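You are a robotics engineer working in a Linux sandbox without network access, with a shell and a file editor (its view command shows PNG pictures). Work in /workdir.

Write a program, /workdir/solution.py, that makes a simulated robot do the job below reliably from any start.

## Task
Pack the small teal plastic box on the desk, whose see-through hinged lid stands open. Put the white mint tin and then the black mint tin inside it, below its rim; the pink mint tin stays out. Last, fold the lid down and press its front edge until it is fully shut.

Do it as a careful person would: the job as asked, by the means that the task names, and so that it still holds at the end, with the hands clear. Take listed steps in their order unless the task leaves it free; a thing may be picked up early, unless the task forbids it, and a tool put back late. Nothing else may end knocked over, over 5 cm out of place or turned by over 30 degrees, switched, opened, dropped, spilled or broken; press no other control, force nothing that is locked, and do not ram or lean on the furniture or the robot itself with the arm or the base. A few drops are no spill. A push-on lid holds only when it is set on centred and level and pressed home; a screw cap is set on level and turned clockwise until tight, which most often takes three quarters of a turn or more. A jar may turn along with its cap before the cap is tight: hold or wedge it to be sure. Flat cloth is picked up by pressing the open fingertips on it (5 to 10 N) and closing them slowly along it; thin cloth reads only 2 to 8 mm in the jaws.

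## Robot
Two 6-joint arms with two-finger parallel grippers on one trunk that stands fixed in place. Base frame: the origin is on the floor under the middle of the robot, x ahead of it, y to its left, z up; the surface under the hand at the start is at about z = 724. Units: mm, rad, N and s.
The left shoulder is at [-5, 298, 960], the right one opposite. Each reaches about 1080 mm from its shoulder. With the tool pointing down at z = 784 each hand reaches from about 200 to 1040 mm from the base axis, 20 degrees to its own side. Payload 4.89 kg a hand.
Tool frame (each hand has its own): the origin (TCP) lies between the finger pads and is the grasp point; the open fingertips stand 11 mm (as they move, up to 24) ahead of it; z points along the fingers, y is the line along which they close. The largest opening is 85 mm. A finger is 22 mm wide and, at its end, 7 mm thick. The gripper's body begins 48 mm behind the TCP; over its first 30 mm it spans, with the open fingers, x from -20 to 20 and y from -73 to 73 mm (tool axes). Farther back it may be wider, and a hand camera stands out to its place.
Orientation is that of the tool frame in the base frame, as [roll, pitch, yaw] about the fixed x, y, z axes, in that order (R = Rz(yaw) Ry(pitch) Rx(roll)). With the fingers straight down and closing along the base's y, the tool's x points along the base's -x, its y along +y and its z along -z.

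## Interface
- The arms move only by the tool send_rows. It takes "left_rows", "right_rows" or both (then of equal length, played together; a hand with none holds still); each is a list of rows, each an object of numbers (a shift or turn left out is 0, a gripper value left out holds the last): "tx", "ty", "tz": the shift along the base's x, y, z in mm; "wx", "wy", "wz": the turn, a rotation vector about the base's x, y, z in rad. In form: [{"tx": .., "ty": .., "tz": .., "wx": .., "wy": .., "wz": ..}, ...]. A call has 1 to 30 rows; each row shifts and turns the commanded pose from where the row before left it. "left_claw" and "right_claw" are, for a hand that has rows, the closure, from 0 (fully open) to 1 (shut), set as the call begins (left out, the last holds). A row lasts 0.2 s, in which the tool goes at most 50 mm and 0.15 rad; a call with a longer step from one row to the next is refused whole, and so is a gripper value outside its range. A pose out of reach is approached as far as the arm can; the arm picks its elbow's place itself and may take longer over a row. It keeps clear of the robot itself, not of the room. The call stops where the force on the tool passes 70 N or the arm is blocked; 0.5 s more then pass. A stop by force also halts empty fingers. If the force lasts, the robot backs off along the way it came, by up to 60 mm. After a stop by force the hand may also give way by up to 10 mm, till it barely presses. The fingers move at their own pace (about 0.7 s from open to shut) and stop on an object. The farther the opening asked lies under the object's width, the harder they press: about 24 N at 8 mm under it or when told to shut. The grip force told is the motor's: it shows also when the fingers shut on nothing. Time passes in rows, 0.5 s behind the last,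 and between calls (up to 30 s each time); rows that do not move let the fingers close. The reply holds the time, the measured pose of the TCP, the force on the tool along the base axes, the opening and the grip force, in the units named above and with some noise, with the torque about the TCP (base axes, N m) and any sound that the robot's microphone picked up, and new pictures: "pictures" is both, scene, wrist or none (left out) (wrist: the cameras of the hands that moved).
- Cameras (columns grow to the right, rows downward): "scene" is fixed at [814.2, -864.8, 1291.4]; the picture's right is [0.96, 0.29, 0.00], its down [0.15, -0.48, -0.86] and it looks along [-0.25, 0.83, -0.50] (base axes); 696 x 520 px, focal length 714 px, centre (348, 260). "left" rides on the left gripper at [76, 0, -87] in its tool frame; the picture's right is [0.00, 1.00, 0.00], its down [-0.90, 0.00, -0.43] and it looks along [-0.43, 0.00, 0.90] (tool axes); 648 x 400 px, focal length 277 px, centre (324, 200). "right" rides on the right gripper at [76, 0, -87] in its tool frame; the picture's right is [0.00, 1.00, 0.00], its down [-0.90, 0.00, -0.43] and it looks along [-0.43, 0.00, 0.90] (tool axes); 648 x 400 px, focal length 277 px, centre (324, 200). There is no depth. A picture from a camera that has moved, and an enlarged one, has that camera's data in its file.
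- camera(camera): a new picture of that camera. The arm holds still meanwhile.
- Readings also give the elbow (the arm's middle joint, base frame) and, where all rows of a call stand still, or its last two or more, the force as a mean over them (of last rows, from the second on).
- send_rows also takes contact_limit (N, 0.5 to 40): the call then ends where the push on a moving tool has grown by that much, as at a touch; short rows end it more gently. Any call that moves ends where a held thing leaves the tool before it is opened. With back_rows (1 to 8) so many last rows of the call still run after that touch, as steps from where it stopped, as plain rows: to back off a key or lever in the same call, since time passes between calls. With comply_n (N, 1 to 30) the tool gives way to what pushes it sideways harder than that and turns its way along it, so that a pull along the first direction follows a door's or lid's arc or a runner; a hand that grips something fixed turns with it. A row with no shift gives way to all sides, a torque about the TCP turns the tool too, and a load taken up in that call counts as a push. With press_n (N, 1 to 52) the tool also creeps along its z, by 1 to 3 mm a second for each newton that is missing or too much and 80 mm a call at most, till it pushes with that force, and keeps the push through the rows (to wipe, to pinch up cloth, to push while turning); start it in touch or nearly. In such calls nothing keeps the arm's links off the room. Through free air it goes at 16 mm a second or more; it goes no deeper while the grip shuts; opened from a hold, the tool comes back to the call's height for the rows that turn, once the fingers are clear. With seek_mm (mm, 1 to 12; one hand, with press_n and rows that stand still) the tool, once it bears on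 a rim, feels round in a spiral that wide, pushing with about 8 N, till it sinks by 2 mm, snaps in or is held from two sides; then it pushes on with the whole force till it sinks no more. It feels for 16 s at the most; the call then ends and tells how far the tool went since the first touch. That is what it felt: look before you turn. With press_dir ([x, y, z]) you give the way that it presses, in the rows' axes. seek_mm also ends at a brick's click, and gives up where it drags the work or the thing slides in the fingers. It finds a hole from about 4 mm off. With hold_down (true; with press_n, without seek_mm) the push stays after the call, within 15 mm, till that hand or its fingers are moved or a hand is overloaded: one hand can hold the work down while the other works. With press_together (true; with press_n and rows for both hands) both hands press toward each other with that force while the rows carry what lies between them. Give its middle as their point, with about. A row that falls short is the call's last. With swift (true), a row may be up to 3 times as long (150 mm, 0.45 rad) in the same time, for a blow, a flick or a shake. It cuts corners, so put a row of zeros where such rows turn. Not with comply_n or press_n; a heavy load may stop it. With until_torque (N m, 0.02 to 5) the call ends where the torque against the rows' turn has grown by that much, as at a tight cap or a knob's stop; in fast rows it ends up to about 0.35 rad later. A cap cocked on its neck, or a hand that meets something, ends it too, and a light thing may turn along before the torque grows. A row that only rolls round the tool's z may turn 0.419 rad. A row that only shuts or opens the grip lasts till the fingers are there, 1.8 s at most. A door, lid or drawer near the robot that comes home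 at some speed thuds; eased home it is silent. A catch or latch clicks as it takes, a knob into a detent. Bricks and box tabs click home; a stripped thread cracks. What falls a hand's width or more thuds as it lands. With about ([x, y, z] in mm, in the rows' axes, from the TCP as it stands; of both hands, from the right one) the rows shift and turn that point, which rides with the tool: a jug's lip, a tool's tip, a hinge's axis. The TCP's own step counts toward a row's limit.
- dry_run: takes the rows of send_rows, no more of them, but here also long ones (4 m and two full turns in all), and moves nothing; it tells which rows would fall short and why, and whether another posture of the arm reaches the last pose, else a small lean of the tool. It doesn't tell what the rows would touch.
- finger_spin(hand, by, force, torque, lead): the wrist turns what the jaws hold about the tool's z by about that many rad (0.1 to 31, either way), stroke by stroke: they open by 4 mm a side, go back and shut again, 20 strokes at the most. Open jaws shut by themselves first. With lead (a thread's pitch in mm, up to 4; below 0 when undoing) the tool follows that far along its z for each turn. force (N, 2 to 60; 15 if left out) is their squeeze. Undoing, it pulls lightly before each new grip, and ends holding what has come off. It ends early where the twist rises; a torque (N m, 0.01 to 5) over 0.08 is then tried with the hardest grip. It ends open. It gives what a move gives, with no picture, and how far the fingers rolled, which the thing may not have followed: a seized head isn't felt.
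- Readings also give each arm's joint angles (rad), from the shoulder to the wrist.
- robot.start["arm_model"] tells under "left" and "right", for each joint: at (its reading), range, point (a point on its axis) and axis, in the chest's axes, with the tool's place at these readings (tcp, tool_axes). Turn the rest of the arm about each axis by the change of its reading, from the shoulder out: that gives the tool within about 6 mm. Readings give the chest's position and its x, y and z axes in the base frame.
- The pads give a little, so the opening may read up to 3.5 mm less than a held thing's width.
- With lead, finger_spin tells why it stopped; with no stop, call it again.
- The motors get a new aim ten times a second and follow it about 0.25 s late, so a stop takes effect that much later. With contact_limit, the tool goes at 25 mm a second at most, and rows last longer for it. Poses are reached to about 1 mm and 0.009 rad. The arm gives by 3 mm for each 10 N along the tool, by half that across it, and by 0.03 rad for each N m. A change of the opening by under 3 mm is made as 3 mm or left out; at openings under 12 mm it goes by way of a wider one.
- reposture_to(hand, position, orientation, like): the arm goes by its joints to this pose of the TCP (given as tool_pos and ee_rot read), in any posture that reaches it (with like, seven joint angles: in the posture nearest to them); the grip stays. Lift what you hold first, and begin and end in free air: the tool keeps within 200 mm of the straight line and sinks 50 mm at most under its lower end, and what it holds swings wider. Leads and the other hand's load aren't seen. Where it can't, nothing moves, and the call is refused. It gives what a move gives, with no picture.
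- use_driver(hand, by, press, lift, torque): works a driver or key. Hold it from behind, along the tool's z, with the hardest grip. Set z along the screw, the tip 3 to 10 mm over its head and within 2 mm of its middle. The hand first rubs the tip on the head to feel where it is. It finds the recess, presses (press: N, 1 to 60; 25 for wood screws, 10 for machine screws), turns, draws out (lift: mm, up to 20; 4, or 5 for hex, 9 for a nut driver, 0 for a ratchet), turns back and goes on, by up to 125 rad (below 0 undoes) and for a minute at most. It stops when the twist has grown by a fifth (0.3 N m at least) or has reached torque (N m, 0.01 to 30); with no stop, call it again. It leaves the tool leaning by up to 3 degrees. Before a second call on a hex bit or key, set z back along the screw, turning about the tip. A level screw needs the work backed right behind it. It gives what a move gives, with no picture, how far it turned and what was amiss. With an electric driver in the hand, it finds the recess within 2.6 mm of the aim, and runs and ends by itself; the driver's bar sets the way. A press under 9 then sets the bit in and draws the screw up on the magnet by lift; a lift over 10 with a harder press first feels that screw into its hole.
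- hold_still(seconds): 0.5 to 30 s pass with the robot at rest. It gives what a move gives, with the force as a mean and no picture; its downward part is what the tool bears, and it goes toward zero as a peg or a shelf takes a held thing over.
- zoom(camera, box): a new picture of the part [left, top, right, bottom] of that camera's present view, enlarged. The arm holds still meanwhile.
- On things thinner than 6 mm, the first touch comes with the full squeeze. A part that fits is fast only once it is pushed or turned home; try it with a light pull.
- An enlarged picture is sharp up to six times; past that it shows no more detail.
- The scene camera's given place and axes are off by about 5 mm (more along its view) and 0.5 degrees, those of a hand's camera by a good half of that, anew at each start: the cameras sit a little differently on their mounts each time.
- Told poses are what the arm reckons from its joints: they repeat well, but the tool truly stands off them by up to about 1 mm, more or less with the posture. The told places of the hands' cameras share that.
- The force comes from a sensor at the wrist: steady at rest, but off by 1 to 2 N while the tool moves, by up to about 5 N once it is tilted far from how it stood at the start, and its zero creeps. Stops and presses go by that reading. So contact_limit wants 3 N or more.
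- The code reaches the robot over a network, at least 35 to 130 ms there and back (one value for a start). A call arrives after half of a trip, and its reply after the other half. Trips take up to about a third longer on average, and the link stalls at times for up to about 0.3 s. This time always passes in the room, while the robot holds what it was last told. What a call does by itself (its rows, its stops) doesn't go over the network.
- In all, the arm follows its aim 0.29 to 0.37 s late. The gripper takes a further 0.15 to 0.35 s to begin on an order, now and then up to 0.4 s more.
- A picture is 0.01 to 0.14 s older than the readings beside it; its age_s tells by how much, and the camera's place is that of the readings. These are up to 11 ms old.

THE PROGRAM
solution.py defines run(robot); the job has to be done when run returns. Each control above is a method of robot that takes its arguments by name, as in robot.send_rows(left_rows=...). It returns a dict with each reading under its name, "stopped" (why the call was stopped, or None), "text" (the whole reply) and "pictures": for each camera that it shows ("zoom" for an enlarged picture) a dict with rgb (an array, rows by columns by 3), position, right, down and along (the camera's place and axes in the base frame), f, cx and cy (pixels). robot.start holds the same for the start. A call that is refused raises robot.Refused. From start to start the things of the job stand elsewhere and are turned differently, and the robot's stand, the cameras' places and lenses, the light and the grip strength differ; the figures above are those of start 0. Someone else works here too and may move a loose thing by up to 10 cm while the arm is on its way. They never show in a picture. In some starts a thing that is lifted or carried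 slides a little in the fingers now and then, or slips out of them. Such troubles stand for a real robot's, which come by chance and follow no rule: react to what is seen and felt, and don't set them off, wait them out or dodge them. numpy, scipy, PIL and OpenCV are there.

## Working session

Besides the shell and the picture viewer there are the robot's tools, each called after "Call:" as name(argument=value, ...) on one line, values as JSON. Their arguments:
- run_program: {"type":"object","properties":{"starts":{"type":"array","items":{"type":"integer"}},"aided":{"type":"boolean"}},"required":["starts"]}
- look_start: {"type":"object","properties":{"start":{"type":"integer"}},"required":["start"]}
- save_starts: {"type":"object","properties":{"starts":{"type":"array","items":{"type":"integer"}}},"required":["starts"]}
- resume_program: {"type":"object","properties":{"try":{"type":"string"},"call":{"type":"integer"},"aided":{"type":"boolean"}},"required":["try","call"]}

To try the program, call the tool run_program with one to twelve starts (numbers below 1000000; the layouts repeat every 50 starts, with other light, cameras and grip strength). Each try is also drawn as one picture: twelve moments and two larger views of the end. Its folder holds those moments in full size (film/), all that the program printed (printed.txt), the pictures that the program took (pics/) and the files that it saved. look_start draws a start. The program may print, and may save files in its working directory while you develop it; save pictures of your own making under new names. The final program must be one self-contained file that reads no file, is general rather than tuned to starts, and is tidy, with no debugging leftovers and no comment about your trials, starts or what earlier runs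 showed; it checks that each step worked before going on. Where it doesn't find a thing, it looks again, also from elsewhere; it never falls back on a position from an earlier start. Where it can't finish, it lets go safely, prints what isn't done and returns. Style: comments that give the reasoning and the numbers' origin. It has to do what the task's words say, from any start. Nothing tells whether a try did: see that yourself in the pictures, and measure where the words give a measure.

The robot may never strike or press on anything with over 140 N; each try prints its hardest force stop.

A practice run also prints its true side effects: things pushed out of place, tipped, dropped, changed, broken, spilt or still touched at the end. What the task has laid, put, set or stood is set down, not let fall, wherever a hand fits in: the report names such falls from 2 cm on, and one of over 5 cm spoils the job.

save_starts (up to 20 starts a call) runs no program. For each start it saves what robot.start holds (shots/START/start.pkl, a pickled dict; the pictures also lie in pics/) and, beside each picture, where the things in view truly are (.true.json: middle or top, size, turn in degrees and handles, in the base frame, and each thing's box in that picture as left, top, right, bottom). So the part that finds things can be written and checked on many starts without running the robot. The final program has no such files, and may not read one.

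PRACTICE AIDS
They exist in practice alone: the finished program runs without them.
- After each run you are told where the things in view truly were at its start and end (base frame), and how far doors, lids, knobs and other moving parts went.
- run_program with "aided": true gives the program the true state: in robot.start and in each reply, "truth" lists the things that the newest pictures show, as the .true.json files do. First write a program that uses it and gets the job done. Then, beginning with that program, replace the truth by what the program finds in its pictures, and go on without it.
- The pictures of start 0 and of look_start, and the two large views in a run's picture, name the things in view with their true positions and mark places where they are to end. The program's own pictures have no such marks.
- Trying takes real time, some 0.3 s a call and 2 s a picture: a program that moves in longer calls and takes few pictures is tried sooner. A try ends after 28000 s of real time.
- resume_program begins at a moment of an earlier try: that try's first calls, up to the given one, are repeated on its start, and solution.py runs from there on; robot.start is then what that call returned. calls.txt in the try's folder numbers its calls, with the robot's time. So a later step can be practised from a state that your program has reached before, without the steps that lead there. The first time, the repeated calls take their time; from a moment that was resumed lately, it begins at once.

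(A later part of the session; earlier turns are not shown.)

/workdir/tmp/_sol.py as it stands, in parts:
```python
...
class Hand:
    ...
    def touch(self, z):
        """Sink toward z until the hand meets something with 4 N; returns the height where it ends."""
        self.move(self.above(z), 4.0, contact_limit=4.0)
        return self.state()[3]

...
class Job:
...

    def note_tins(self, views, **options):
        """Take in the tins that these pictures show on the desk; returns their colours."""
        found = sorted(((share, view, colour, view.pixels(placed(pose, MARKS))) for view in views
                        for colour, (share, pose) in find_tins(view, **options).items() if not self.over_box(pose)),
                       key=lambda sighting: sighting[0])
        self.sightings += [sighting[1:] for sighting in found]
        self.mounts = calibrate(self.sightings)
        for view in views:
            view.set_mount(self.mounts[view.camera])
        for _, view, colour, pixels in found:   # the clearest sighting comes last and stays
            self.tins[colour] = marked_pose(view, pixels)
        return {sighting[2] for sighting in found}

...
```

Call:
run_program(starts=[3,18,23,31], aided=true)

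```text
start 3: the program ran to its end; ended at 204 s after 107 calls; force stops 0; side effects: none; picture: runs/009_start3/film.png
truly, at the start (base frame, mm): mint tin middle [704.0, 134.0, 732.0], turned -103.0 degrees; buttons box middle [701.0, -268.0, 745.0], turned -96.0 degrees; mint tin middle [789.0, -202.0, 732.0], turned 176.0 degrees; buttons box lid middle [746.0, -273.0, 808.0], turned to 100.0 degrees (shut 0.0, open 110.0); bottle cap middle [810.0, -450.0, 876.0], turned 180.0 degrees; cup lid middle [710.0, 270.0, 894.0], turned 180.0 degrees; drinking bottle middle [810.0, -450.0, 806.0], turned 180.0 degrees; takeaway cup middle [710.0, 270.0, 805.0], turned 180.0 degrees; hair clip jaw middle [801.0, -630.0, 732.0], turned to -0.0 degrees (shut 0.0, open 30.0); hair clip middle [800.0, -630.0, 728.0], turned 180.0 degrees; portable speaker volume dial middle [940.0, -518.0, 796.0], turned to 0.0 degrees (shut 0.0, open 180.0); small card box middle [820.0, 300.0, 767.0], turned -150.0 degrees; portable speaker middle [980.0, -515.0, 754.0], turned -175.0 degrees; mint tin middle [870.0, 50.0, 732.0], turned -160.0 degrees
truly, at the end (base frame, mm): mint tin middle [698.0, -267.0, 736.0], turned 174.0 degrees; buttons box middle [701.0, -268.0, 745.0], turned -96.0 degrees; mint tin middle [698.0, -267.0, 750.0], turned -7.0 degrees; buttons box lid middle [697.0, -267.0, 767.0], turned to -0.0 degrees (shut 0.0, open 110.0); bottle cap middle [810.0, -450.0, 876.0], turned 180.0 degrees; drinking bottle middle [810.0, -450.0, 806.0], turned 180.0 degrees; computer mouse middle [980.0, -250.0, 746.0], turned -160.0 degrees; cup lid middle [710.0, 270.0, 894.0], turned 180.0 degrees; mouse mat middle [990.0, -280.0, 726.0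], turned -176.0 degrees; portable speaker volume dial middle [940.0, -518.0, 796.0], turned to 0.0 degrees (shut 0.0, open 180.0); takeaway cup middle [710.0, 270.0, 805.0], turned 180.0 degrees; mint tin middle [870.0, 50.0, 732.0], turned -160.0 degrees; portable speaker middle [980.0, -515.0, 754.0], turned -175.0 degrees; hair clip jaw middle [801.0, -630.0, 732.0], turned to -0.0 degrees (shut 0.0, open 30.0); hair clip middle [800.0, -630.0, 728.0], turned 180.0 degrees
truly, parts that move: buttons box lid turns from 0 (shut) to 110 (open) degrees: 100 at the start, -0 to 100 on the way, -0 at the end; hair clip jaw turns from 0 (shut) to 30 (open) degrees: -0 at the start, -0 to -0 on the way, -0 at the end; portable speaker volume dial turns from 0 (shut) to 180 (open) degrees: 0 at the start, 0 to 0 on the way, 0 at the end; portable speaker power button slides from 0 (shut) to 2 (open) mm: -0 at the start, -0 to -0 on the way, -0 at the end; laptop lid turns from 0 (shut) to 115 (open) degrees: -0 at the start, -0 to -0 on the way, -0 at the end; desk lamp power button slides from 0 (shut) to 2 (open) mm: -0 at the start, -0 to -0 on the way, -0 at the end
Trying again: stopped in row 17 (right hand): the held thing left the tool; the commanded pose is now the measured one
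Trying again: the hand met something on its way down to the white tin
Trying again: the white tin is no longer where it lay
Trying again: stopped in row 5 (right hand): the held thing left the tool; the commanded pose is now the measured one
Not done: the right hand fell short of its aim. In the box: white, black. The lid isn't shut.

start 18: the program ran to its end; ended at 92 s after 46 calls; force stops 0; side effects: none; picture: runs/009_start18/film.png
truly, at the start (base frame, mm): mint tin middle [695.0, 35.0, 732.0], turned 52.0 degrees; buttons box middle [724.0, -365.0, 745.0], turned 20.0 degrees; mint tin middle [775.0, -70.0, 732.0], turned -160.0 degrees; buttons box lid middle [709.0, -323.0, 808.0], turned to 100.0 degrees (shut 0.0, open 110.0); cup lid middle [710.0, 220.0, 894.0], turned 180.0 degrees; takeaway cup middle [710.0, 220.0, 805.0], turned 180.0 degrees; bottle cap middle [810.0, -500.0, 876.0], turned 180.0 degrees; drinking bottle middle [810.0, -500.0, 806.0], turned 180.0 degrees; small card box middle [820.0, 250.0, 767.0], turned -150.0 degrees; mint tin middle [870.0, 0.0, 732.0], turned -160.0 degrees
truly, at the end (base frame, mm): mint tin middle [725.0, -369.0, 736.0], turned 109.0 degrees; buttons box middle [723.0, -365.0, 745.0], turned 20.0 degrees; mint tin middle [724.0, -369.0, 750.0], turned -70.0 degrees; buttons box lid middle [708.0, -323.0, 808.0], turned to 100.0 degrees (shut 0.0, open 110.0); bottle cap middle [810.0, -500.0, 876.0], turned 180.0 degrees; drinking bottle middle [810.0, -500.0, 806.0], turned 180.0 degrees; computer mouse middle [980.0, -300.0, 746.0], turned -160.0 degrees; mouse mat middle [990.0, -330.0, 726.0], turned -176.0 degrees; cup lid middle [710.0, 220.0, 894.0],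 turned 180.0 degrees; portable speaker middle [980.0, -565.0, 754.0], turned -175.0 degrees; mint tin middle [870.0, 0.0, 732.0], turned -160.0 degrees; portable speaker power button middle [1040.0, -560.0, 786.0], slid to -0.0 (shut 0.0, open 2.0); laptop lid middle [1036.0, -40.0, 859.0], turned to -0.0 degrees (shut 0.0, open 115.0); takeaway cup middle [710.0, 220.0, 805.0], turned 180.0 degrees; laptop middle [1037.0, -40.0, 848.0], turned -90.0 degrees
truly, parts that move: buttons box lid turns from 0 (shut) to 110 (open) degrees: 100 at the start, 100 to 100 on the way, 100 at the end; portable speaker power button slides from 0 (shut) to 2 (open) mm: -0 at the start, -0 to -0 on the way, -0 at the end; laptop lid turns from 0 (shut) to 115 (open) degrees: -0 at the start, -0 to -0 on the way, -0 at the end; hair clip jaw turns from 0 (shut) to 30 (open) degrees: -0 at the start, -0 to -0 on the way, -0 at the end; desk lamp power button slides from 0 (shut) to 2 (open) mm: -0 at the start, -0 to -0 on the way, -0 at the end
Not done: there is no room for the hand at the lid. In the box: white, black. The lid isn't shut.

start 23: the program ran to its end; ended at 691 s after 353 calls; force stops 0; side effects: none; picture: runs/009_start23/film.png
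truly, at the start (base frame, mm): mint tin middle [779.0, 135.0, 732.0], turned 90.0 degrees; buttons box middle [816.0, -270.0, 745.0], turned 173.0 degrees; mint tin middle [774.0, -16.0, 732.0], turned -148.0 degrees; buttons box lid middle [811.0, -315.0, 808.0], turned to 100.0 degrees (shut 0.0, open 110.0); cup lid middle [710.0, 320.0, 894.0], turned 180.0 degrees; takeaway cup middle [710.0, 320.0, 805.0], turned 180.0 degrees; bottle cap middle [810.0, -400.0, 876.0], turned 180.0 degrees; drinking bottle middle [810.0, -400.0, 806.0], turned 180.0 degrees; small card box middle [820.0, 350.0, 767.0], turned -150.0 degrees; mint tin middle [870.0, 100.0, 732.0], turned -160.0 degrees
truly, at the end (base frame, mm): mint tin middle [705.0, 85.0, 732.0], turned 91.0 degrees; buttons box middle [825.0, -277.0, 745.0], turned -176.0 degrees; mint tin middle [774.0, -16.0, 732.0], turned -148.0 degrees; buttons box lid middle [828.0, -323.0, 808.0], turned to 100.2 degrees (shut 0.0, open 110.0); cup lid middle [710.0, 320.0, 894.0], turned 180.0 degrees; mint tin middle [870.0, 100.0, 732.0], turned -160.0 degrees; takeaway cup middle [710.0, 320.0, 805.0], turned 180.0 degrees; small card box middle [820.0, 350.0, 767.0], turned -150.0 degrees; laptop lid middle [1036.0, 60.0, 859.0], turned to -0.0 degrees (shut 0.0, open 115.0); laptop middle [1037.0, 60.0, 848.0], turned -90.0 degrees; laptop stand middle [1029.0, 60.0, 789.0], turned -90.0 degrees; desk lamp power button middle [985.0, 335.0, 746.0], slid to -0.0 (shut 0.0, open 2.0); computer mouse middle [980.0, -200.0, 746.0], turned -160.0 degrees
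truly, parts that move: buttons box lid turns from 0 (shut) to 110 (open) degrees: 100 at the start, 100 to 100.3 on the way, 100.2 at the end; portable speaker volume dial turns from 0 (shut) to 180 (open) degrees: 0 at the start, 0 to 0 on the way, 0 at the end; portable speaker power button slides from 0 (shut) to 2 (open) mm: -0 at the start, -0 to -0 on the way, -0 at the end; hair clip jaw turns from 0 (shut) to 30 (open) degrees: -0 at the start, -0 to -0 on the way, -0 at the end; laptop lid turns from 0 (shut) to 115 (open) degrees: -0 at the start, -0 to -0 on the way, -0 at the end; desk lamp power button slides from 0 (shut) to 2 (open) mm: -0 at the start, -0 to -0 on the way, -0 at the end
Trying again: the white tin is no longer where it lay
Trying again: the tin doesn't go down into the box
Trying again: the tin doesn't go down into the box
Trying again: the tin doesn't go down into the box
Trying again: the tin doesn't go down into the box
Trying again: the tin doesn't go down into the box
Trying again: the tin doesn't go down into the box
Trying again: the tin doesn't go down into the box
Trying again: the tin doesn't go down into the box
Trying again: the tin doesn't go down into the box
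Not done: the white tin could not be put into the box. In the box: no tin. The lid isn't shut.

start 31: the program ran to its end; ended at 147 s after 71 calls; force stops 0; side effects: none; picture: runs/009_start31/film.png
truly, at the start (base frame, mm): mint tin middle [644.0, 80.0, 732.0], turned 70.0 degrees; buttons box middle [791.0, -180.0, 745.0], turned 93.0 degrees; mint tin middle [694.0, -201.0, 732.0], turned 75.0 degrees; buttons box lid middle [746.0, -183.0, 808.0], turned to 100.0 degrees (shut 0.0, open 110.0); cup lid middle [660.0, 270.0, 894.0], turned 180.0 degrees; takeaway cup middle [660.0, 270.0, 805.0], turned 180.0 degrees; bottle cap middle [760.0, -450.0, 876.0], turned 180.0 degrees; drinking bottle middle [760.0, -450.0, 806.0], turned 180.0 degrees; small card box middle [770.0, 300.0, 767.0], turned -150.0 degrees; mint tin middle [820.0, 50.0, 732.0], turned -160.0 degrees; desk lamp head middle [950.0, 285.0, 1045.0], turned to 48.0 degrees (shut 0.0, open 60.0); portable speaker volume dial middle [890.0, -519.0, 796.0], turned to 0.0 degrees (shut 0.0, open 180.0)
truly, at the end (base frame, mm): mint tin middle [793.0, -180.0, 736.0], turned -177.0 degrees; buttons box middle [791.0, -181.0, 745.0], turned 93.0 degrees; mint tin middle [792.0, -181.0, 750.0], turned -177.0 degrees; buttons box lid middle [795.0, -181.0, 767.0], turned to -0.0 degrees (shut 0.0, open 110.0); computer mouse middle [946.0, -234.0, 746.0], turned 179.0 degrees; laptop lid middle [986.0, 10.0, 859.0], turned to -0.0 degrees (shut 0.0, open 115.0); mouse mat middle [940.0, -280.0, 726.0], turned -176.0 degrees; laptop middle [987.0, 10.0, 848.0], turned -90.0 degrees; bottle cap middle [760.0, -450.0, 876.0], turned 180.0 degrees; laptop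 stand middle [979.0, 10.0, 789.0], turned -90.0 degrees; drinking bottle middle [760.0, -450.0, 806.0], turned 180.0 degrees; mint tin middle [820.0, 50.0, 732.0], turned -160.0 degrees; cup lid middle [660.0, 270.0, 894.0], turned 180.0 degrees; takeaway cup middle [660.0, 270.0, 805.0], turned 180.0 degrees; portable speaker middle [930.0, -515.0, 754.0], turned -175.0 degrees
truly, parts that move: buttons box lid turns from 0 (shut) to 110 (open) degrees: 100 at the start, -0 to 100 on the way, -0 at the end; desk lamp head turns from 0 (shut) to 60 (open) degrees: 48 at the start, 48 to 48 on the way, 48 at the end; portable speaker volume dial turns from 0 (shut) to 180 (open) degrees: 0 at the start, 0 to 0 on the way, 0 at the end; portable speaker power button slides from 0 (shut) to 2 (open) mm: -0 at the start, -0 to -0 on the way, -0 at the end; hair clip jaw turns from 0 (shut) to 30 (open) degrees: -0 at the start, -0 to -0 on the way, -0 at the end; laptop lid turns from 0 (shut) to 115 (open) degrees: -0 at the start, -0 to -0 on the way, -0 at the end; desk lamp power button slides from 0 (shut) to 2 (open) mm: -0 at the start, -0 to -0 on the way, -0 at the end
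Trying again: the tin doesn't come to rest at the desk's height
Not done: the right hand fell short of its aim. In the box: white, black. The lid isn't shut.
```

```bash
cd /workdir && cat > lg.py <<'E'
import sys,re,ast
# lg.py dir from to : compact log
d,a,b=sys.argv[1],int(sys.argv[2]),int(sys.argv[3]); n=0
for l in open(f'runs/{d}/log.txt'):
    m=re.match(r'(\d+) ',l)
    if m: n=int(m[1])
    if not a<=n<=b: continue
    l=l.rstrip()
    if ' camera [' in l:
        T=ast.literal_eval(l[l.index('['):]); l=f'{n} cam '+' '.join(f"{t[0]}{[round(c) for c in t[1]]}{t[2] if t[2] is not None else t[4]}/{t[3]}" for t in T)
    l=re.sub(r"'stopped in row (\d+) \(\w+ hand\): the (force|held)[^']*'",r'STOP\1\2',l).replace('right','R').replace('contact_limit','cl').replace(', ',',').replace('np.float64','').replace("'",'')
    if 'note_tins' in l and len(sys.argv)<5: l=l[:l.index('}')+1] if '}' in l else l
    print(l[:200])
E
python3 lg.py 009_start3 99 200; echo; python3 lg.py 009_start23 14 52; echo; python3 lg.py 009_start31 28 50
```

```text
99 R 1 {} t 190.5 [735.4,-271.7,949.7] [-3.141,0.005,3.032] F [0.0,0.1,0.1] w 74.8 0.1 j6 0.131
100 cam tin[698,-267,736]174.0/0 box[701,-268,745]-96.0/0 tin[698,-267,750]-7.0/0 lid[746,-273,808]100.0/None tin[870,50,732]-160.0/0
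  == follow_box ([699.9,-267.6,173.6],[1.0,126.0,0.0])
  == note_tins ({pink}
  == lies_in_box (black,np.True_)
101 R 2 {R_claw: 1.0} t 192.7 [788.5,-277.4,949.5] [3.14,-0.005,3.032] F [-0.2,0.0,0.4] w 0.0 27.1 j6 0.12
102 R 4 {} t 194.2 [787.2,-277.5,849.5] [-3.14,0.002,3.032] F [0.2,-0.1,0.5] w 0.0 31.5 j6 0.122
103 R 14 {} t 197.8 [678.1,-264.7,805.0] [-3.14,0.002,3.023] F [-0.1,0.4,0.6] w 0.0 30.5 j6 0.154
104 R 5 {cl: 4.0} t 199.5 [678.5,-265.0,794.6] [-3.14,0.002,3.032] F [0.0,0.4,0.0] w 0.0 32.0 j6 0.143 [heard: click,STOP5force]
105 R 6 {press_n: 15} t 201.5 [678.5,-264.9,792.0] [-3.14,0.002,3.032] F [-4.0,-0.2,16.2] w 0.0 28.5 j6 0.145
106 R 2 {} t 202.6 [678.0,-264.9,799.7] [-3.14,0.002,3.032] F [0.2,0.2,0.1] w 0.0 30.8 j6 0.145
  !! shut_lid the R hand fell short of its aim
107 R 4 {} t 204.2 [677.6,-265.8,949.5] [3.138,0.0,3.032] F [0.2,0.3,-0.3] w 0.0 31.0 j6 0.141
cpu 13.77824284

14 R 14 {} t 26.9 [420.1,-449.7,1050.1] [3.136,0.011,3.138] F [0.4,-0.2,0.1] w 85.2 0.1 j6 -0.464
15 left 17 {left_claw: 0.28} t 31.0 [778.7,133.5,824.7] [-3.14,0.0,-3.133] F [0.7,0.4,1.0] w 61.2 0.1 j6 0.215
16 cam tin[779,135,732]90.0/0 box[816,-270,745]173.0/0 tin[774,-16,732]-148.0/0 lid[811,-315,808]100.0/None tin[870,100,732]-160.0/0
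  == note_tins ({black,white}
17 left 1 {} t 32.2 [779.0,133.3,804.4] [-3.14,0.0,3.141] F [-0.3,0.0,0.6] w 61.2 0.1 j6 0.204
18 left 17 {cl: 4.0} t 36.3 [779.1,133.6,743.9] [3.142,0.0,3.141] F [-0.4,0.3,1.2] w 61.2 0.0 j6 0.204 [STOP17force]
19 left 1 {} t 37.2 [779.2,133.6,749.1] [-3.14,0.0,3.141] F [0.3,0.5,-0.1] w 61.2 0.1 j6 0.204
20 cam tin[779,135,732]90.0/0 box[816,-270,745]173.0/0 tin[774,-16,732]-148.0/0 lid[811,-315,808]100.0/None tin[870,100,732]-160.0/0
  == note_tins ({white}
21 left 3 {left_claw: 0.55} t 39.4 [779.3,133.5,749.2] [-3.14,0.0,-3.133] F [-0.2,1.2,0.2] w 50.0 42.4 j6 0.213
22 left 7 {} t 41.5 [701.6,86.7,767.8] [3.137,-0.005,-3.141] F [-0.2,0.6,0.0] w 50.0 42.0 j6 0.295
23 left 9 {cl: 4.0} t 43.5 [702.1,86.1,748.9] [-3.14,0.002,-3.141] F [-0.6,0.0,0.8] w 50.0 41.1 j6 0.293 [STOP7force]
24 left 3 {left_claw: 0.28} t 45.2 [702.1,86.1,748.9] [3.141,0.002,-3.141] F [-0.4,0.0,0.7] w 60.8 0.0 j6 0.293
25 left 6 {} t 47.2 [701.5,86.6,949.7] [-3.14,0.003,-3.141] F [-0.1,-0.1,-0.1] w 60.8 0.2 j6 0.293
26 cam tin[702,86,732]90.0/0 box[816,-270,745]173.0/0 tin[774,-16,732]-148.0/0 lid[811,-315,808]100.0/None tin[870,100,732]-160.0/0
  == note_tins ({black,white,pink}
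27 left 12 {} t 50.7 [419.8,449.0,1048.3] [-3.138,0.006,3.141] F [-0.8,0.4,0.3] w 60.8 0.0 j6 -0.464
  == choose (white,(R,1.57,0.0,11.0,0.1))
28 R 20 {R_claw: 0.05} t 55.5 [701.6,84.6,824.7] [3.142,0.103,-1.567] F [0.3,-0.7,0.2] w 81.2 0.1 j6 -1.098
29 cam tin[702,86,732]90.0/0 box[816,-270,745]173.0/0 tin[774,-16,732]-148.0/0 lid[811,-315,808]100.0/None tin[870,100,732]-160.0/0
  == note_tins ({white,pink}
30 R 1 {} t 56.7 [702.3,85.3,804.0] [-3.14,0.103,-1.576] F [0.4,-0.8,0.2] w 81.2 0.0 j6 -1.089
31 R 19 {cl: 4.0} t 61.2 [702.2,85.4,739.4] [3.141,0.101,-1.576] F [0.9,-0.6,1.5] w 81.2 0.2 j6 -1.089 [STOP19force]
32 R 1 {} t 62.1 [701.9,85.2,744.3] [-3.14,0.101,-1.576] F [0.6,-0.7,-0.1] w 81.2 0.1 j6 -1.089
33 cam tin[755,151,732]89.0/0 box[816,-270,745]173.0/0 tin[774,-16,732]-148.0/0 lid[811,-315,808]100.0/None tin[870,100,732]-160.0/0
  == note_tins (set(),{pink: [870.4,98.9,-70.0],black: [774.4,-17.2,-57.8]}
34 R 6 {} t 64.5 [701.9,85.4,950.1] [-3.14,0.103,-1.576] F [0.4,-0.3,-0.2] w 81.2 0.1 j6 -1.089
35 R 3 {R_claw: 0.0} t 66.2 [701.9,85.5,950.1] [-3.14,0.103,-1.576] F [0.7,-0.7,-0.3] w 85.2 0.0 j6 -1.089
36 cam tin[755,151,732]89.0/0 box[816,-270,745]173.0/0 tin[774,-16,732]-148.0/0 lid[811,-315,808]100.0/None tin[870,100,732]-160.0/0
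  == note_tins ({white,pink}
  == choose (white,None)
  == choose (white,(left,0.0,0.0,11.0,0.0))
  == free_place [702.0,86.0,-180.0]
37 R 16 {} t 70.6 [420.2,-449.0,1048.8] [-3.14,0.007,3.138] F [0.4,-0.1,-0.3] w 85.2 0.2 j6 -0.457
38 left 16 {left_claw: 0.28} t 74.5 [756.0,150.3,824.8] [3.142,-0.002,-3.141] F [-0.9,1.4,0.2] w 60.8 0.1 j6 0.188
39 cam tin[755,151,732]89.0/0 box[816,-270,745]173.0/0 tin[774,-16,732]-148.0/0 lid[811,-315,808]100.0/None tin[870,100,732]-160.0/0
  == note_tins ({black,white}
40 left 1 {} t 75.8 [755.6,150.8,804.6] [-3.141,-0.002,3.131] F [-0.5,0.7,0.4] w 60.8 0.1 j6 0.178
41 left 17 {cl: 4.0} t 79.9 [756.1,151.0,743.9] [-3.141,-0.002,3.131] F [-0.7,0.7,1.0] w 60.8 0.1 j6 0.178 [STOP17force]
42 left 1 {} t 80.8 [755.8,150.8,749.3] [-3.141,-0.002,3.131] F [0.5,0.6,0.0] w 60.8 0.2 j6 0.178
43 cam tin[755,151,732]89.0/0 box[816,-270,745]173.0/0 tin[774,-16,732]-148.0/0 lid[811,-315,808]100.0/None tin[870,100,732]-160.0/0
  == note_tins ({white}
44 left 3 {left_claw: 0.55} t 83.4 [755.8,150.8,749.5] [3.14,0.0,3.131] F [0.9,0.5,0.1] w 50.0 41.8 j6 0.178
45 left 6 {} t 85.3 [701.4,85.9,768.0] [-3.14,0.002,3.14] F [0.3,0.9,-0.7] w 50.0 41.5 j6 0.291
46 left 9 {cl: 4.0} t 87.3 [701.5,85.8,749.4] [-3.142,0.002,3.14] F [-0.1,0.7,0.7] w 50.0 41.8 j6 0.291 [STOP7force]
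47 left 3 {left_claw: 0.28} t 89.0 [701.5,85.8,749.4] [-3.142,0.002,3.14] F [-0.3,0.7,0.2] w 60.8 0.1 j6 0.291
48 left 6 {} t 90.9 [701.1,85.9,949.7] [-3.142,0.002,3.14] F [0.1,0.4,-0.6] w 60.8 0.1 j6 0.291
49 cam tin[701,86,732]90.0/0 box[816,-270,745]173.0/0 tin[774,-16,732]-148.0/0 lid[811,-315,808]100.0/None tin[870,100,732]-160.0/0
  == note_tins ({black,white,pink}
50 left 12 {} t 94.5 [420.8,449.5,1048.8] [-3.138,0.005,3.14] F [-0.1,1.0,-0.1] w 60.8 0.0 j6 -0.466
  == choose (white,(R,1.57,0.0,11.0,0.1))
51 R 20 {R_claw: 0.05} t 99.2 [701.7,83.8,824.8] [-3.134,0.103,-1.568] F [-0.1,-0.7,0.0] w 81.2 0.0 j6 -1.098
52 cam tin[701,86,732]90.0/0 box[816,-270,745]173.0/0 tin[774,-16,732]-148.0/0 lid[811,-315,808]100.0/None tin[870,100,732]-160.0/0
  == note_tins ({white,pink}

28 R 4 {} t 65.2 [791.7,-180.8,949.6] [-3.14,0.103,0.045] F [-0.7,-0.2,0.6] w 73.9 0.1 j6 -3.051
29 R 1 {} t 66.1 [753.6,-182.1,949.5] [-3.14,0.002,0.046] F [0.0,-0.4,1.2] w 73.9 0.0 j6 -3.04
30 cam tin[792,-180,736]-177.0/0 box[791,-181,745]93.0/0 tin[694,-201,732]75.0/0 lid[746,-183,808]100.0/None tin[820,50,732]-160.0/0
  == follow_box ([791.2,-181.1,3.3],[0.97,122.0,0.0])
  == note_tins ({black,pink}
  == lies_in_box (white,np.True_)
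  == choose (black,None)
  == choose (black,(R,0.0,8.0,11.0,0.26))
  == free_place [654.0,-282.0,150.0]
31 R 30 {R_claw: 0.28} t 73.4 [686.7,-200.6,856.3] [3.14,0.264,2.866] F [-0.9,0.7,0.1] w 60.7 0.0 j6 0.436
32 R 1 {R_claw: 0.28} t 74.4 [686.1,-200.7,824.9] [3.14,0.264,2.866] F [-0.3,0.4,-0.1] w 60.7 0.1 j6 0.436
33 cam tin[792,-180,736]-177.0/0 box[791,-181,745]93.0/0 tin[694,-201,732]75.0/0 lid[746,-183,808]100.0/None tin[820,50,732]-160.0/0
  == note_tins ({black}
34 R 1 {} t 75.7 [686.0,-199.7,804.8] [3.142,0.264,2.882] F [-0.7,0.4,0.6] w 60.7 0.0 j6 0.422
35 R 17 {cl: 4.0} t 79.7 [686.5,-200.0,745.6] [3.142,0.264,2.882] F [-0.8,0.7,1.1] w 60.7 0.0 j6 0.421 [STOP17force]
36 R 1 {} t 80.6 [686.6,-200.2,750.8] [3.14,0.264,2.882] F [-1.0,0.5,-0.5] w 60.7 0.1 j6 0.421
37 cam tin[792,-180,736]-177.0/0 box[791,-181,745]93.0/0 tin[694,-201,732]75.0/0 lid[746,-183,808]100.0/None tin[820,50,732]-160.0/0
  == note_tins ({black}
38 R 3 {R_claw: 0.55} t 82.7 [686.6,-200.2,750.8] [3.14,0.264,2.882] F [-0.7,0.8,-0.3] w 49.9 32.0 j6 0.421
39 R 7 {} t 84.9 [646.9,-277.9,767.6] [-3.136,0.26,2.618] F [-0.1,1.5,-0.2] w 49.9 31.9 j6 0.583
40 R 9 {cl: 4.0} t 86.4 [647.3,-277.6,759.5] [3.142,0.262,2.618] F [-0.5,0.6,0.0] w 49.9 31.8 j6 0.581 [STOP5force]
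41 R 9 {} t 87.8 [650.1,-267.3,818.3] [3.136,0.262,2.843] F [-1.0,0.3,-0.4] w 37.9 0.0 j6 0.354 [STOP5held]
42 R 21 {cl: 4.0} t 91.7 [650.3,-266.8,763.6] [3.138,0.26,2.843] F [0.1,0.3,0.8] w 37.9 0.1 j6 0.354 [STOP17force]
43 R 3 {R_claw: 0.5} t 93.3 [650.3,-266.8,763.6] [3.138,0.26,2.843] F [-0.3,0.6,0.1] w 42.7 0.0 j6 0.354
44 R 5 {} t 95.0 [650.0,-266.8,950.0] [3.136,0.26,2.843] F [-0.9,0.4,-0.8] w 42.7 0.1 j6 0.354
45 R 3 {R_claw: 0.0} t 97.1 [650.1,-266.8,950.0] [3.138,0.26,2.843] F [-0.7,0.3,-0.7] w 85.2 0.1 j6 0.354
46 cam tin[792,-180,736]-177.0/0 box[791,-181,745]93.0/0 tin[644,-276,732]59.0/0 lid[746,-183,808]100.0/None tin[820,50,732]-160.0/0
  == note_tins ({black}
  == choose (black,(R,1.57,0.0,11.0,0.1))
47 R 15 {R_claw: 0.05} t 101.2 [643.9,-275.7,824.9] [3.14,0.11,-2.098] F [-0.3,0.1,0.6] w 81.1 0.0 j6 -1.065
48 cam tin[792,-180,736]-177.0/0 box[791,-181,745]93.0/0 tin[644,-276,732]59.0/0 lid[746,-183,808]100.0/None tin[820,50,732]-160.0/0
  == note_tins ({black}
49 R 1 {} t 102.6 [643.0,-277.1,804.4] [-3.136,0.103,-2.096] F [-0.5,-0.4,0.8] w 81.1 0.0 j6 -1.063
50 R 19 {cl: 4.0} t 107.1 [643.5,-277.0,738.4] [-3.139,0.103,-2.096] F [-0.1,0.1,1.5] w 81.1 0.1 j6 -1.065 [STOP19force]
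```

```bash
cd /workdir && wc -l src/*.py dev_tail.py && cat src/a_head.py src/b_see.py
```

```text
   88 src/a_head.py
  176 src/b_see.py
   98 src/c_box.py
  175 src/d_hand.py
  367 src/e_job.py
   52 dev_tail.py
  956 total
"""Pack the white and then the black mint tin into the teal box and shut its lid.

The box is 104 x 69 mm inside and a finger is 14 mm thick, so a tin only goes in when it is held by
its two ends, lengthwise in the box, with the hand camera on the side away from the lid. The right
hand does that. A tin that it cannot reach, or cannot take that way, is first moved to a free place.

Lengths are in mm. A "pose" is (x, y, heading): for a hand, the heading points from the fingers to
the camera; for a tin, along its long side; for the box, from the hinge to the front.
"""
from typing import NamedTuple

import cv2
import numpy as np
from scipy import ndimage
from scipy.optimize import least_squares
from scipy.sparse import coo_matrix
from scipy.sparse.csgraph import dijkstra
from scipy.spatial import ConvexHull
from scipy.spatial.transform import Rotation

UP = np.array([0.0, 0.0, 1.0])
DESK = 724.5                    # height of the desk as the task gives it; touches allow for the rest
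AREA = np.array([480.0, 940.0, -520.0, 380.0])   # x0, x1, y0, y1: the desk within the arms' reach
CELL = 2.0                      # maps of the desk cover AREA and a hand's width round it
GRID = np.moveaxis(np.mgrid[AREA[0] - 130:AREA[1] + 130:CELL, AREA[2] - 130:AREA[3] + 130:CELL], 0, -1)
CAMERAS = ("right", "left", "scene")

# The things, measured in close pictures.
TIN_LONG, TIN_WIDE, TIN_HIGH = 70.0, 50.0, 14.0
BOX_LONG, BOX_WIDE, BOX_HIGH, BOX_WALL = 110.0, 75.0, 40.0, 3.0
LID_LONG, LID_THICK = 83.0, 4.0  # hinge to front edge; it turns about the middle of its thickness
RIM = DESK + BOX_HIGH
HINGE_Z = RIM + LID_THICK / 2
TALL = DESK + 180               # no cup, bottle or laptop on the desk stands higher
MARKS = np.array([[-25.0, 0, DESK + TIN_HIGH], [25.0, 0, DESK + TIN_HIGH]])   # two points on a tin's top


class Trouble(Exception):
    """A step did not work; the text says what was seen or felt."""


def wrap(angle):
    return (angle + np.pi) % (2 * np.pi) - np.pi


def toward(heading):
    return np.array([np.cos(heading), np.sin(heading), 0.0])


def placed(pose, points):
    """Points given as (along the heading, to its left, height) at a pose, in the base frame."""
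    axes = np.array([toward(pose[2]), toward(pose[2] + np.pi / 2), UP])
    return np.asarray(points, float) @ axes + [pose[0], pose[1], 0.0]


def offset(pose, other):
    """Where another pose's place lies from a pose: along its heading, and to its left."""
    return placed((0, 0, -pose[2]), [other[0] - pose[0], other[1] - pose[1], 0])[:2]


def shifted(pose, ahead=0.0, turn=0.0):
    return np.array([*placed(pose, [ahead, 0, 0])[:2], pose[2] + turn])


def at_height(points, z):
    return np.concatenate([points[..., :2], np.full_like(points[..., :1], z)], axis=-1)


def within(points, area):
    return np.all((points[..., :2] > area[0::2]) & (points[..., :2] < area[1::2]), axis=-1)


def outline(half_x, half_y, z, step=3.0):
    """Points round a level rectangle whose corners are rounded by 4 mm, as the things' are."""
    arcs = [(sx * (half_x - 4) + 4 * np.cos(a), sy * (half_y - 4) + 4 * np.sin(a))
            for k, (sx, sy) in enumerate([(1, 1), (-1, 1), (-1, -1), (1, -1)])
            for a in np.linspace(k, k + 1, 3) * np.pi / 2]
    return at_height(np.concatenate([np.linspace(p, q, int(np.hypot(*np.subtract(q, p)) / step) + 1, endpoint=False)
                                     for p, q in zip(arcs, arcs[1:] + arcs[:1])]), z)


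def lid_points(opening, radii, across, face=0.0):
    """Points of the lid in the box's frame; face is their distance from its middle plane, outward."""
    opening, r, s = np.broadcast_arrays(opening, radii, across)
    cos, sin = np.cos(opening), np.sin(opening)
    return np.stack([r * cos - face * sin - BOX_WIDE / 2, s, HINGE_Z + r * sin + face * cos], axis=-1)


# ---------------------------------------------------------------- seeing

class View:
    """One camera's picture in a reply. mount is the camera's error in its own axes: shift, then turn."""

    def __init__(self, reply, camera, mount):
        self.camera, self.picture = camera, reply["pictures"][camera]
        self.rgb = np.asarray(self.picture["rgb"], np.float32)
        self.f = self.picture["f"]
        self.middle = np.array([self.picture["cx"], self.picture["cy"]]) - 0.5   # in array indices
        self.set_mount(mount)

    def set_mount(self, mount):
        told = np.array([self.picture[k] for k in ("right", "down", "along")], float).T
        self.position = self.picture["position"] + told @ mount[:3]
        self.axes = told @ Rotation.from_rotvec(mount[3:]).as_matrix()

    def pixels(self, points):
        local = (np.asarray(points) - self.position) @ self.axes
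        return self.middle + self.f * local[..., :2] / np.maximum(local[..., 2:], 1.0)

    def on_level(self, pixels, z):
        """Where the rays through these pixels meet the level z."""
        flat = (np.asarray(pixels, float) - self.middle) / self.f
        rays = np.concatenate([flat, np.ones_like(flat[..., :1])], axis=-1) @ self.axes.T
        return self.position + rays * (z - self.position[2]) / np.minimum(rays[..., 2:], -1e-3)

    def shows(self, points, border=1):
        """Whether points lie in the picture, and not in the lower corners that the own fingers fill."""
        pixels = self.pixels(points)
        right, down = np.moveaxis((pixels - self.middle) / self.f, -1, 0)
        fingers = (down > 0.13) & (abs(right) > 0.33) & (down > 0.6 * abs(right) - 0.2) & (self.camera != "scene")
        return np.all((pixels > border) & (pixels < np.array(self.rgb.shape[1::-1]) - 1 - border), axis=-1) & ~fingers

    def sample(self, image, points, shift=0.0):
        """The image's values at a 2-D array of points, or so many pixels beside them."""
        return cv2.remap(image, (self.pixels(points) + shift).astype(np.float32), None, cv2.INTER_LINEAR,
                         borderMode=cv2.BORDER_REPLICATE)

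    def blurred(self, point, mm):
        """The picture, smoothed by about so many mm at the distance of this point."""
        return cv2.GaussianBlur(self.rgb, (0, 0), max(0.5, mm * self.f / np.linalg.norm(point - self.position)))


def label_layers(along, across):
    """How much of the bear's face, of the lettering and of the pale foot band lies at these points.

    All three tins carry this print; its measures come from a straightened close picture. along runs
    toward the word MINTS. It is blurred by 1.3 mm, about as the pictures are.
    """
    grid = np.arange(-40, 40, 0.25) + 0.125
    a, c = np.meshgrid(grid, grid, indexing="ij")
    face = (((a + 5.5) / 10.0) ** 2 + (c / 12.5) ** 2 < 1) | (np.hypot(a - 2.9, abs(c) - 8.2) < 3.6)
    ink = (0.75 * ((abs(a - 17.8) < 5.7) & (abs(c) < 15.3)) + 0.3 * ((abs(a - 29.3) < 2.8) & (abs(c) < 10))
           + 0.15 * ((abs(a + 22.8) < 2.2) & (abs(c) < 18)))
    at = (np.array([along, across]) - grid[0]) * 4
    return np.stack([ndimage.map_coordinates(ndimage.gaussian_filter(layer.astype(float), 5.2), at, order=1)
                     for layer in (face, ink, a < -28.8)], axis=-1)


# Fitting points on a tin's flat top, 1 mm apart, and what explains their colours: the tin's own
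# colour, the print's layers and a slope of the light.
TOP = at_height(np.stack(np.meshgrid(np.arange(-31.0, 32), np.arange(-20.0, 21), indexing="ij"), axis=-1), 0.0)
LAYERS = np.column_stack([np.ones(TOP[..., 0].size), label_layers(TOP[..., 0], TOP[..., 1]).reshape(-1, 3),
                          TOP[..., :2].reshape(-1, 2) / 30])
UNMIX = np.linalg.pinv(LAYERS)
PLAIN = np.linalg.qr(LAYERS[:, [0, 4, 5]])[0]   # what a surface without print explains


def fit_label(view, top_at, guesses, steps):
    """Fit the print to a picture; top_at(values) gives the TOP points in the base frame.

    Starts from the best of the guesses; steps are the values' changes that move the top by about 1 mm.
    Returns the values, the share of the pattern that the print explains, and the tin's colour
    (None if this is no tin).
    """
    image = view.blurred(top_at(guesses[0]).mean(axis=(0, 1)), 1.1)

    def misfit(values):
        colours = view.sample(image, top_at(values)).reshape(-1, 3)
        rest = colours - LAYERS @ (UNMIX @ colours)
        return rest.ravel() / (np.linalg.norm(colours - PLAIN @ (PLAIN.T @ colours)) + 1e-3)

    values = np.array(min(guesses, key=lambda g: np.sum(misfit(g) ** 2)), float)
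    for _ in range(15):   # Gauss-Newton, with slopes over a whole step: the picture is grainy
        slopes = np.array([misfit(values + d) - misfit(values - d) for d in np.diag(steps) / 2]).T
        change = np.clip(np.linalg.lstsq(slopes, -misfit(values), rcond=None)[0], -2, 2)
        values += change * steps
        if abs(change).max() < 0.03:
            break
    body, face, ink = (UNMIX @ view.sample(image, top_at(values)).reshape(-1, 3))[:3]
    share = 1 - np.sum(misfit(values) ** 2)
    return values, share, tin_colour(body, body + face, body + ink)


def tin_colour(body, face, ink):
    """Name a tin by its print's colours. Only ratios are used, since exposure and cast vary."""
    def excess(colour, a, b):
        return (colour[a] - colour[b]) / max(colour[a] + colour[b], 1.0)

    if excess(face, 0, 2) < 0.1 or face[1] < face[2] or excess(face, 0, 2) < excess(ink, 0, 2) + 0.04:
        return None               # the face is orange, the lettering is not
    if ink.sum() > 1.6 * body.sum():
        return "black" if face.sum() > 1.4 * body.sum() else None
    if ink.sum() > 0.8 * body.sum() or face.sum() < 0.6 * body.sum():
        return None
    if excess(body, 0, 1) > excess(body, 1, 2) + 0.1:
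        return "pink"
    return "white" if excess(face, 0, 2) > excess(body, 0, 2) + 0.06 else None


def find_tins(view, z=DESK + TIN_HIGH, least=0.62):
    """The tins that lie flat with their tops at z: colour -> (share explained, pose).

    The picture is straightened to 2 mm a pixel and searched for the bear's face, a spot 22 mm across
    that is yellower than any of the tins round it. The whole print is then fitted at the best spots.
    It explains 0.75 and more on a tin, somewhat less from very close, and under 0.6 on other things.
    """
    level = at_height(GRID, z)
    flat = view.sample(view.blurred(view.on_level(view.middle, z), 1.2), level)
    yellow = flat[..., 1] - flat[..., 2]
    radius = np.hypot(*np.mgrid[-20:21:CELL, -20:21:CELL])
    disc = (radius <= 19).astype(np.float32)
    spot = np.clip((12.5 - radius) / 3, 0, 1)
    spot = (spot - np.average(spot, weights=disc)) * disc
    spread = cv2.filter2D(yellow ** 2, -1, disc) - cv2.filter2D(yellow, -1, disc) ** 2 / disc.sum()
    # The added 9 a pixel stands for the grain: it keeps the bare desk from scoring.
    score = cv2.filter2D(yellow, -1, spot / np.linalg.norm(spot)) / np.sqrt(abs(spread) + 9 * disc.sum())
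    peaks = np.argwhere((score == ndimage.maximum_filter(score, 9)) & (score > 0.5)
                        & view.shows(level, 8) & within(level, AREA))
    found = {}
    for i, j in sorted(peaks, key=lambda p: -score[tuple(p)])[:8]:
        guesses = [shifted((*GRID[i, j], turn), 4.5) for turn in np.radians(np.arange(0, 360, 15))]
        pose, share, colour = fit_label(view, lambda p: placed(p, TOP + z * UP), guesses, np.array([1, 1, 0.04]))
        if colour and share > found.get(colour, (least,))[0] and view.shows(placed(pose, TOP + z * UP)).all():
            found[colour] = (share, pose)
    return found


def marked_pose(view, pixels):
    """The pose of a tin on the desk whose MARKS a picture shows at these pixels."""
    foot, head = view.on_level(pixels, DESK + TIN_HIGH)
    return np.array([*(foot + head)[:2] / 2, np.arctan2(*(head - foot)[1::-1])])


def calibrate(sightings):
    """The cameras' mount errors, from tins seen on the desk: (view, colour, pixels of MARKS) each.

    The told cameras are off by about 3 mm and 0.3 degrees, the scene camera by twice that, which is
    more than the fingers have to spare in the box. The true mounts are those with which all pictures
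    put a tin in the same place. A tin may be moved meanwhile, so places are told apart.
    """
    places, marks = [], []
    for view, colour, pixels in sorted(sightings, key=lambda sighting: sighting[0].camera == "scene"):
        pose = marked_pose(view, pixels)
        apart = 60 if view.camera == "scene" else 20   # it looks from afar and at a slant
        same = [k for k, (c, p) in enumerate(places)
                if c == colour and np.hypot(*(p - pose)[:2]) < apart and abs(wrap(p[2] - pose[2])) < apart / 300]
        if not same:
            places.append((colour, pose))
        marks.append((view, same[0] if same else len(places) - 1, pixels))

    def misfit(values):
        mounts, poses = values[:18].reshape(3, 6), values[18:].reshape(-1, 3)
        errors = [(mounts / np.outer([1, 1, 2], [3, 3, 3, 0.006, 0.006, 0.006])).ravel()]
        for view, k, pixels in marks:
            view.set_mount(mounts[CAMERAS.index(view.camera)])
            errors.append((view.pixels(placed(poses[k], MARKS)) - pixels).ravel() / 0.4)   # good to 0.4 pixels
        return np.concatenate(errors)

    values = np.concatenate([np.zeros(18), *(pose for _, pose in places)])
    for loss in ("soft_l1", "cauchy"):
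        values = least_squares(misfit, values, loss=loss, f_scale=1.5, x_scale="jac", max_nfev=25).x
    return dict(zip(CAMERAS, values[:18].reshape(3, 6)))
```

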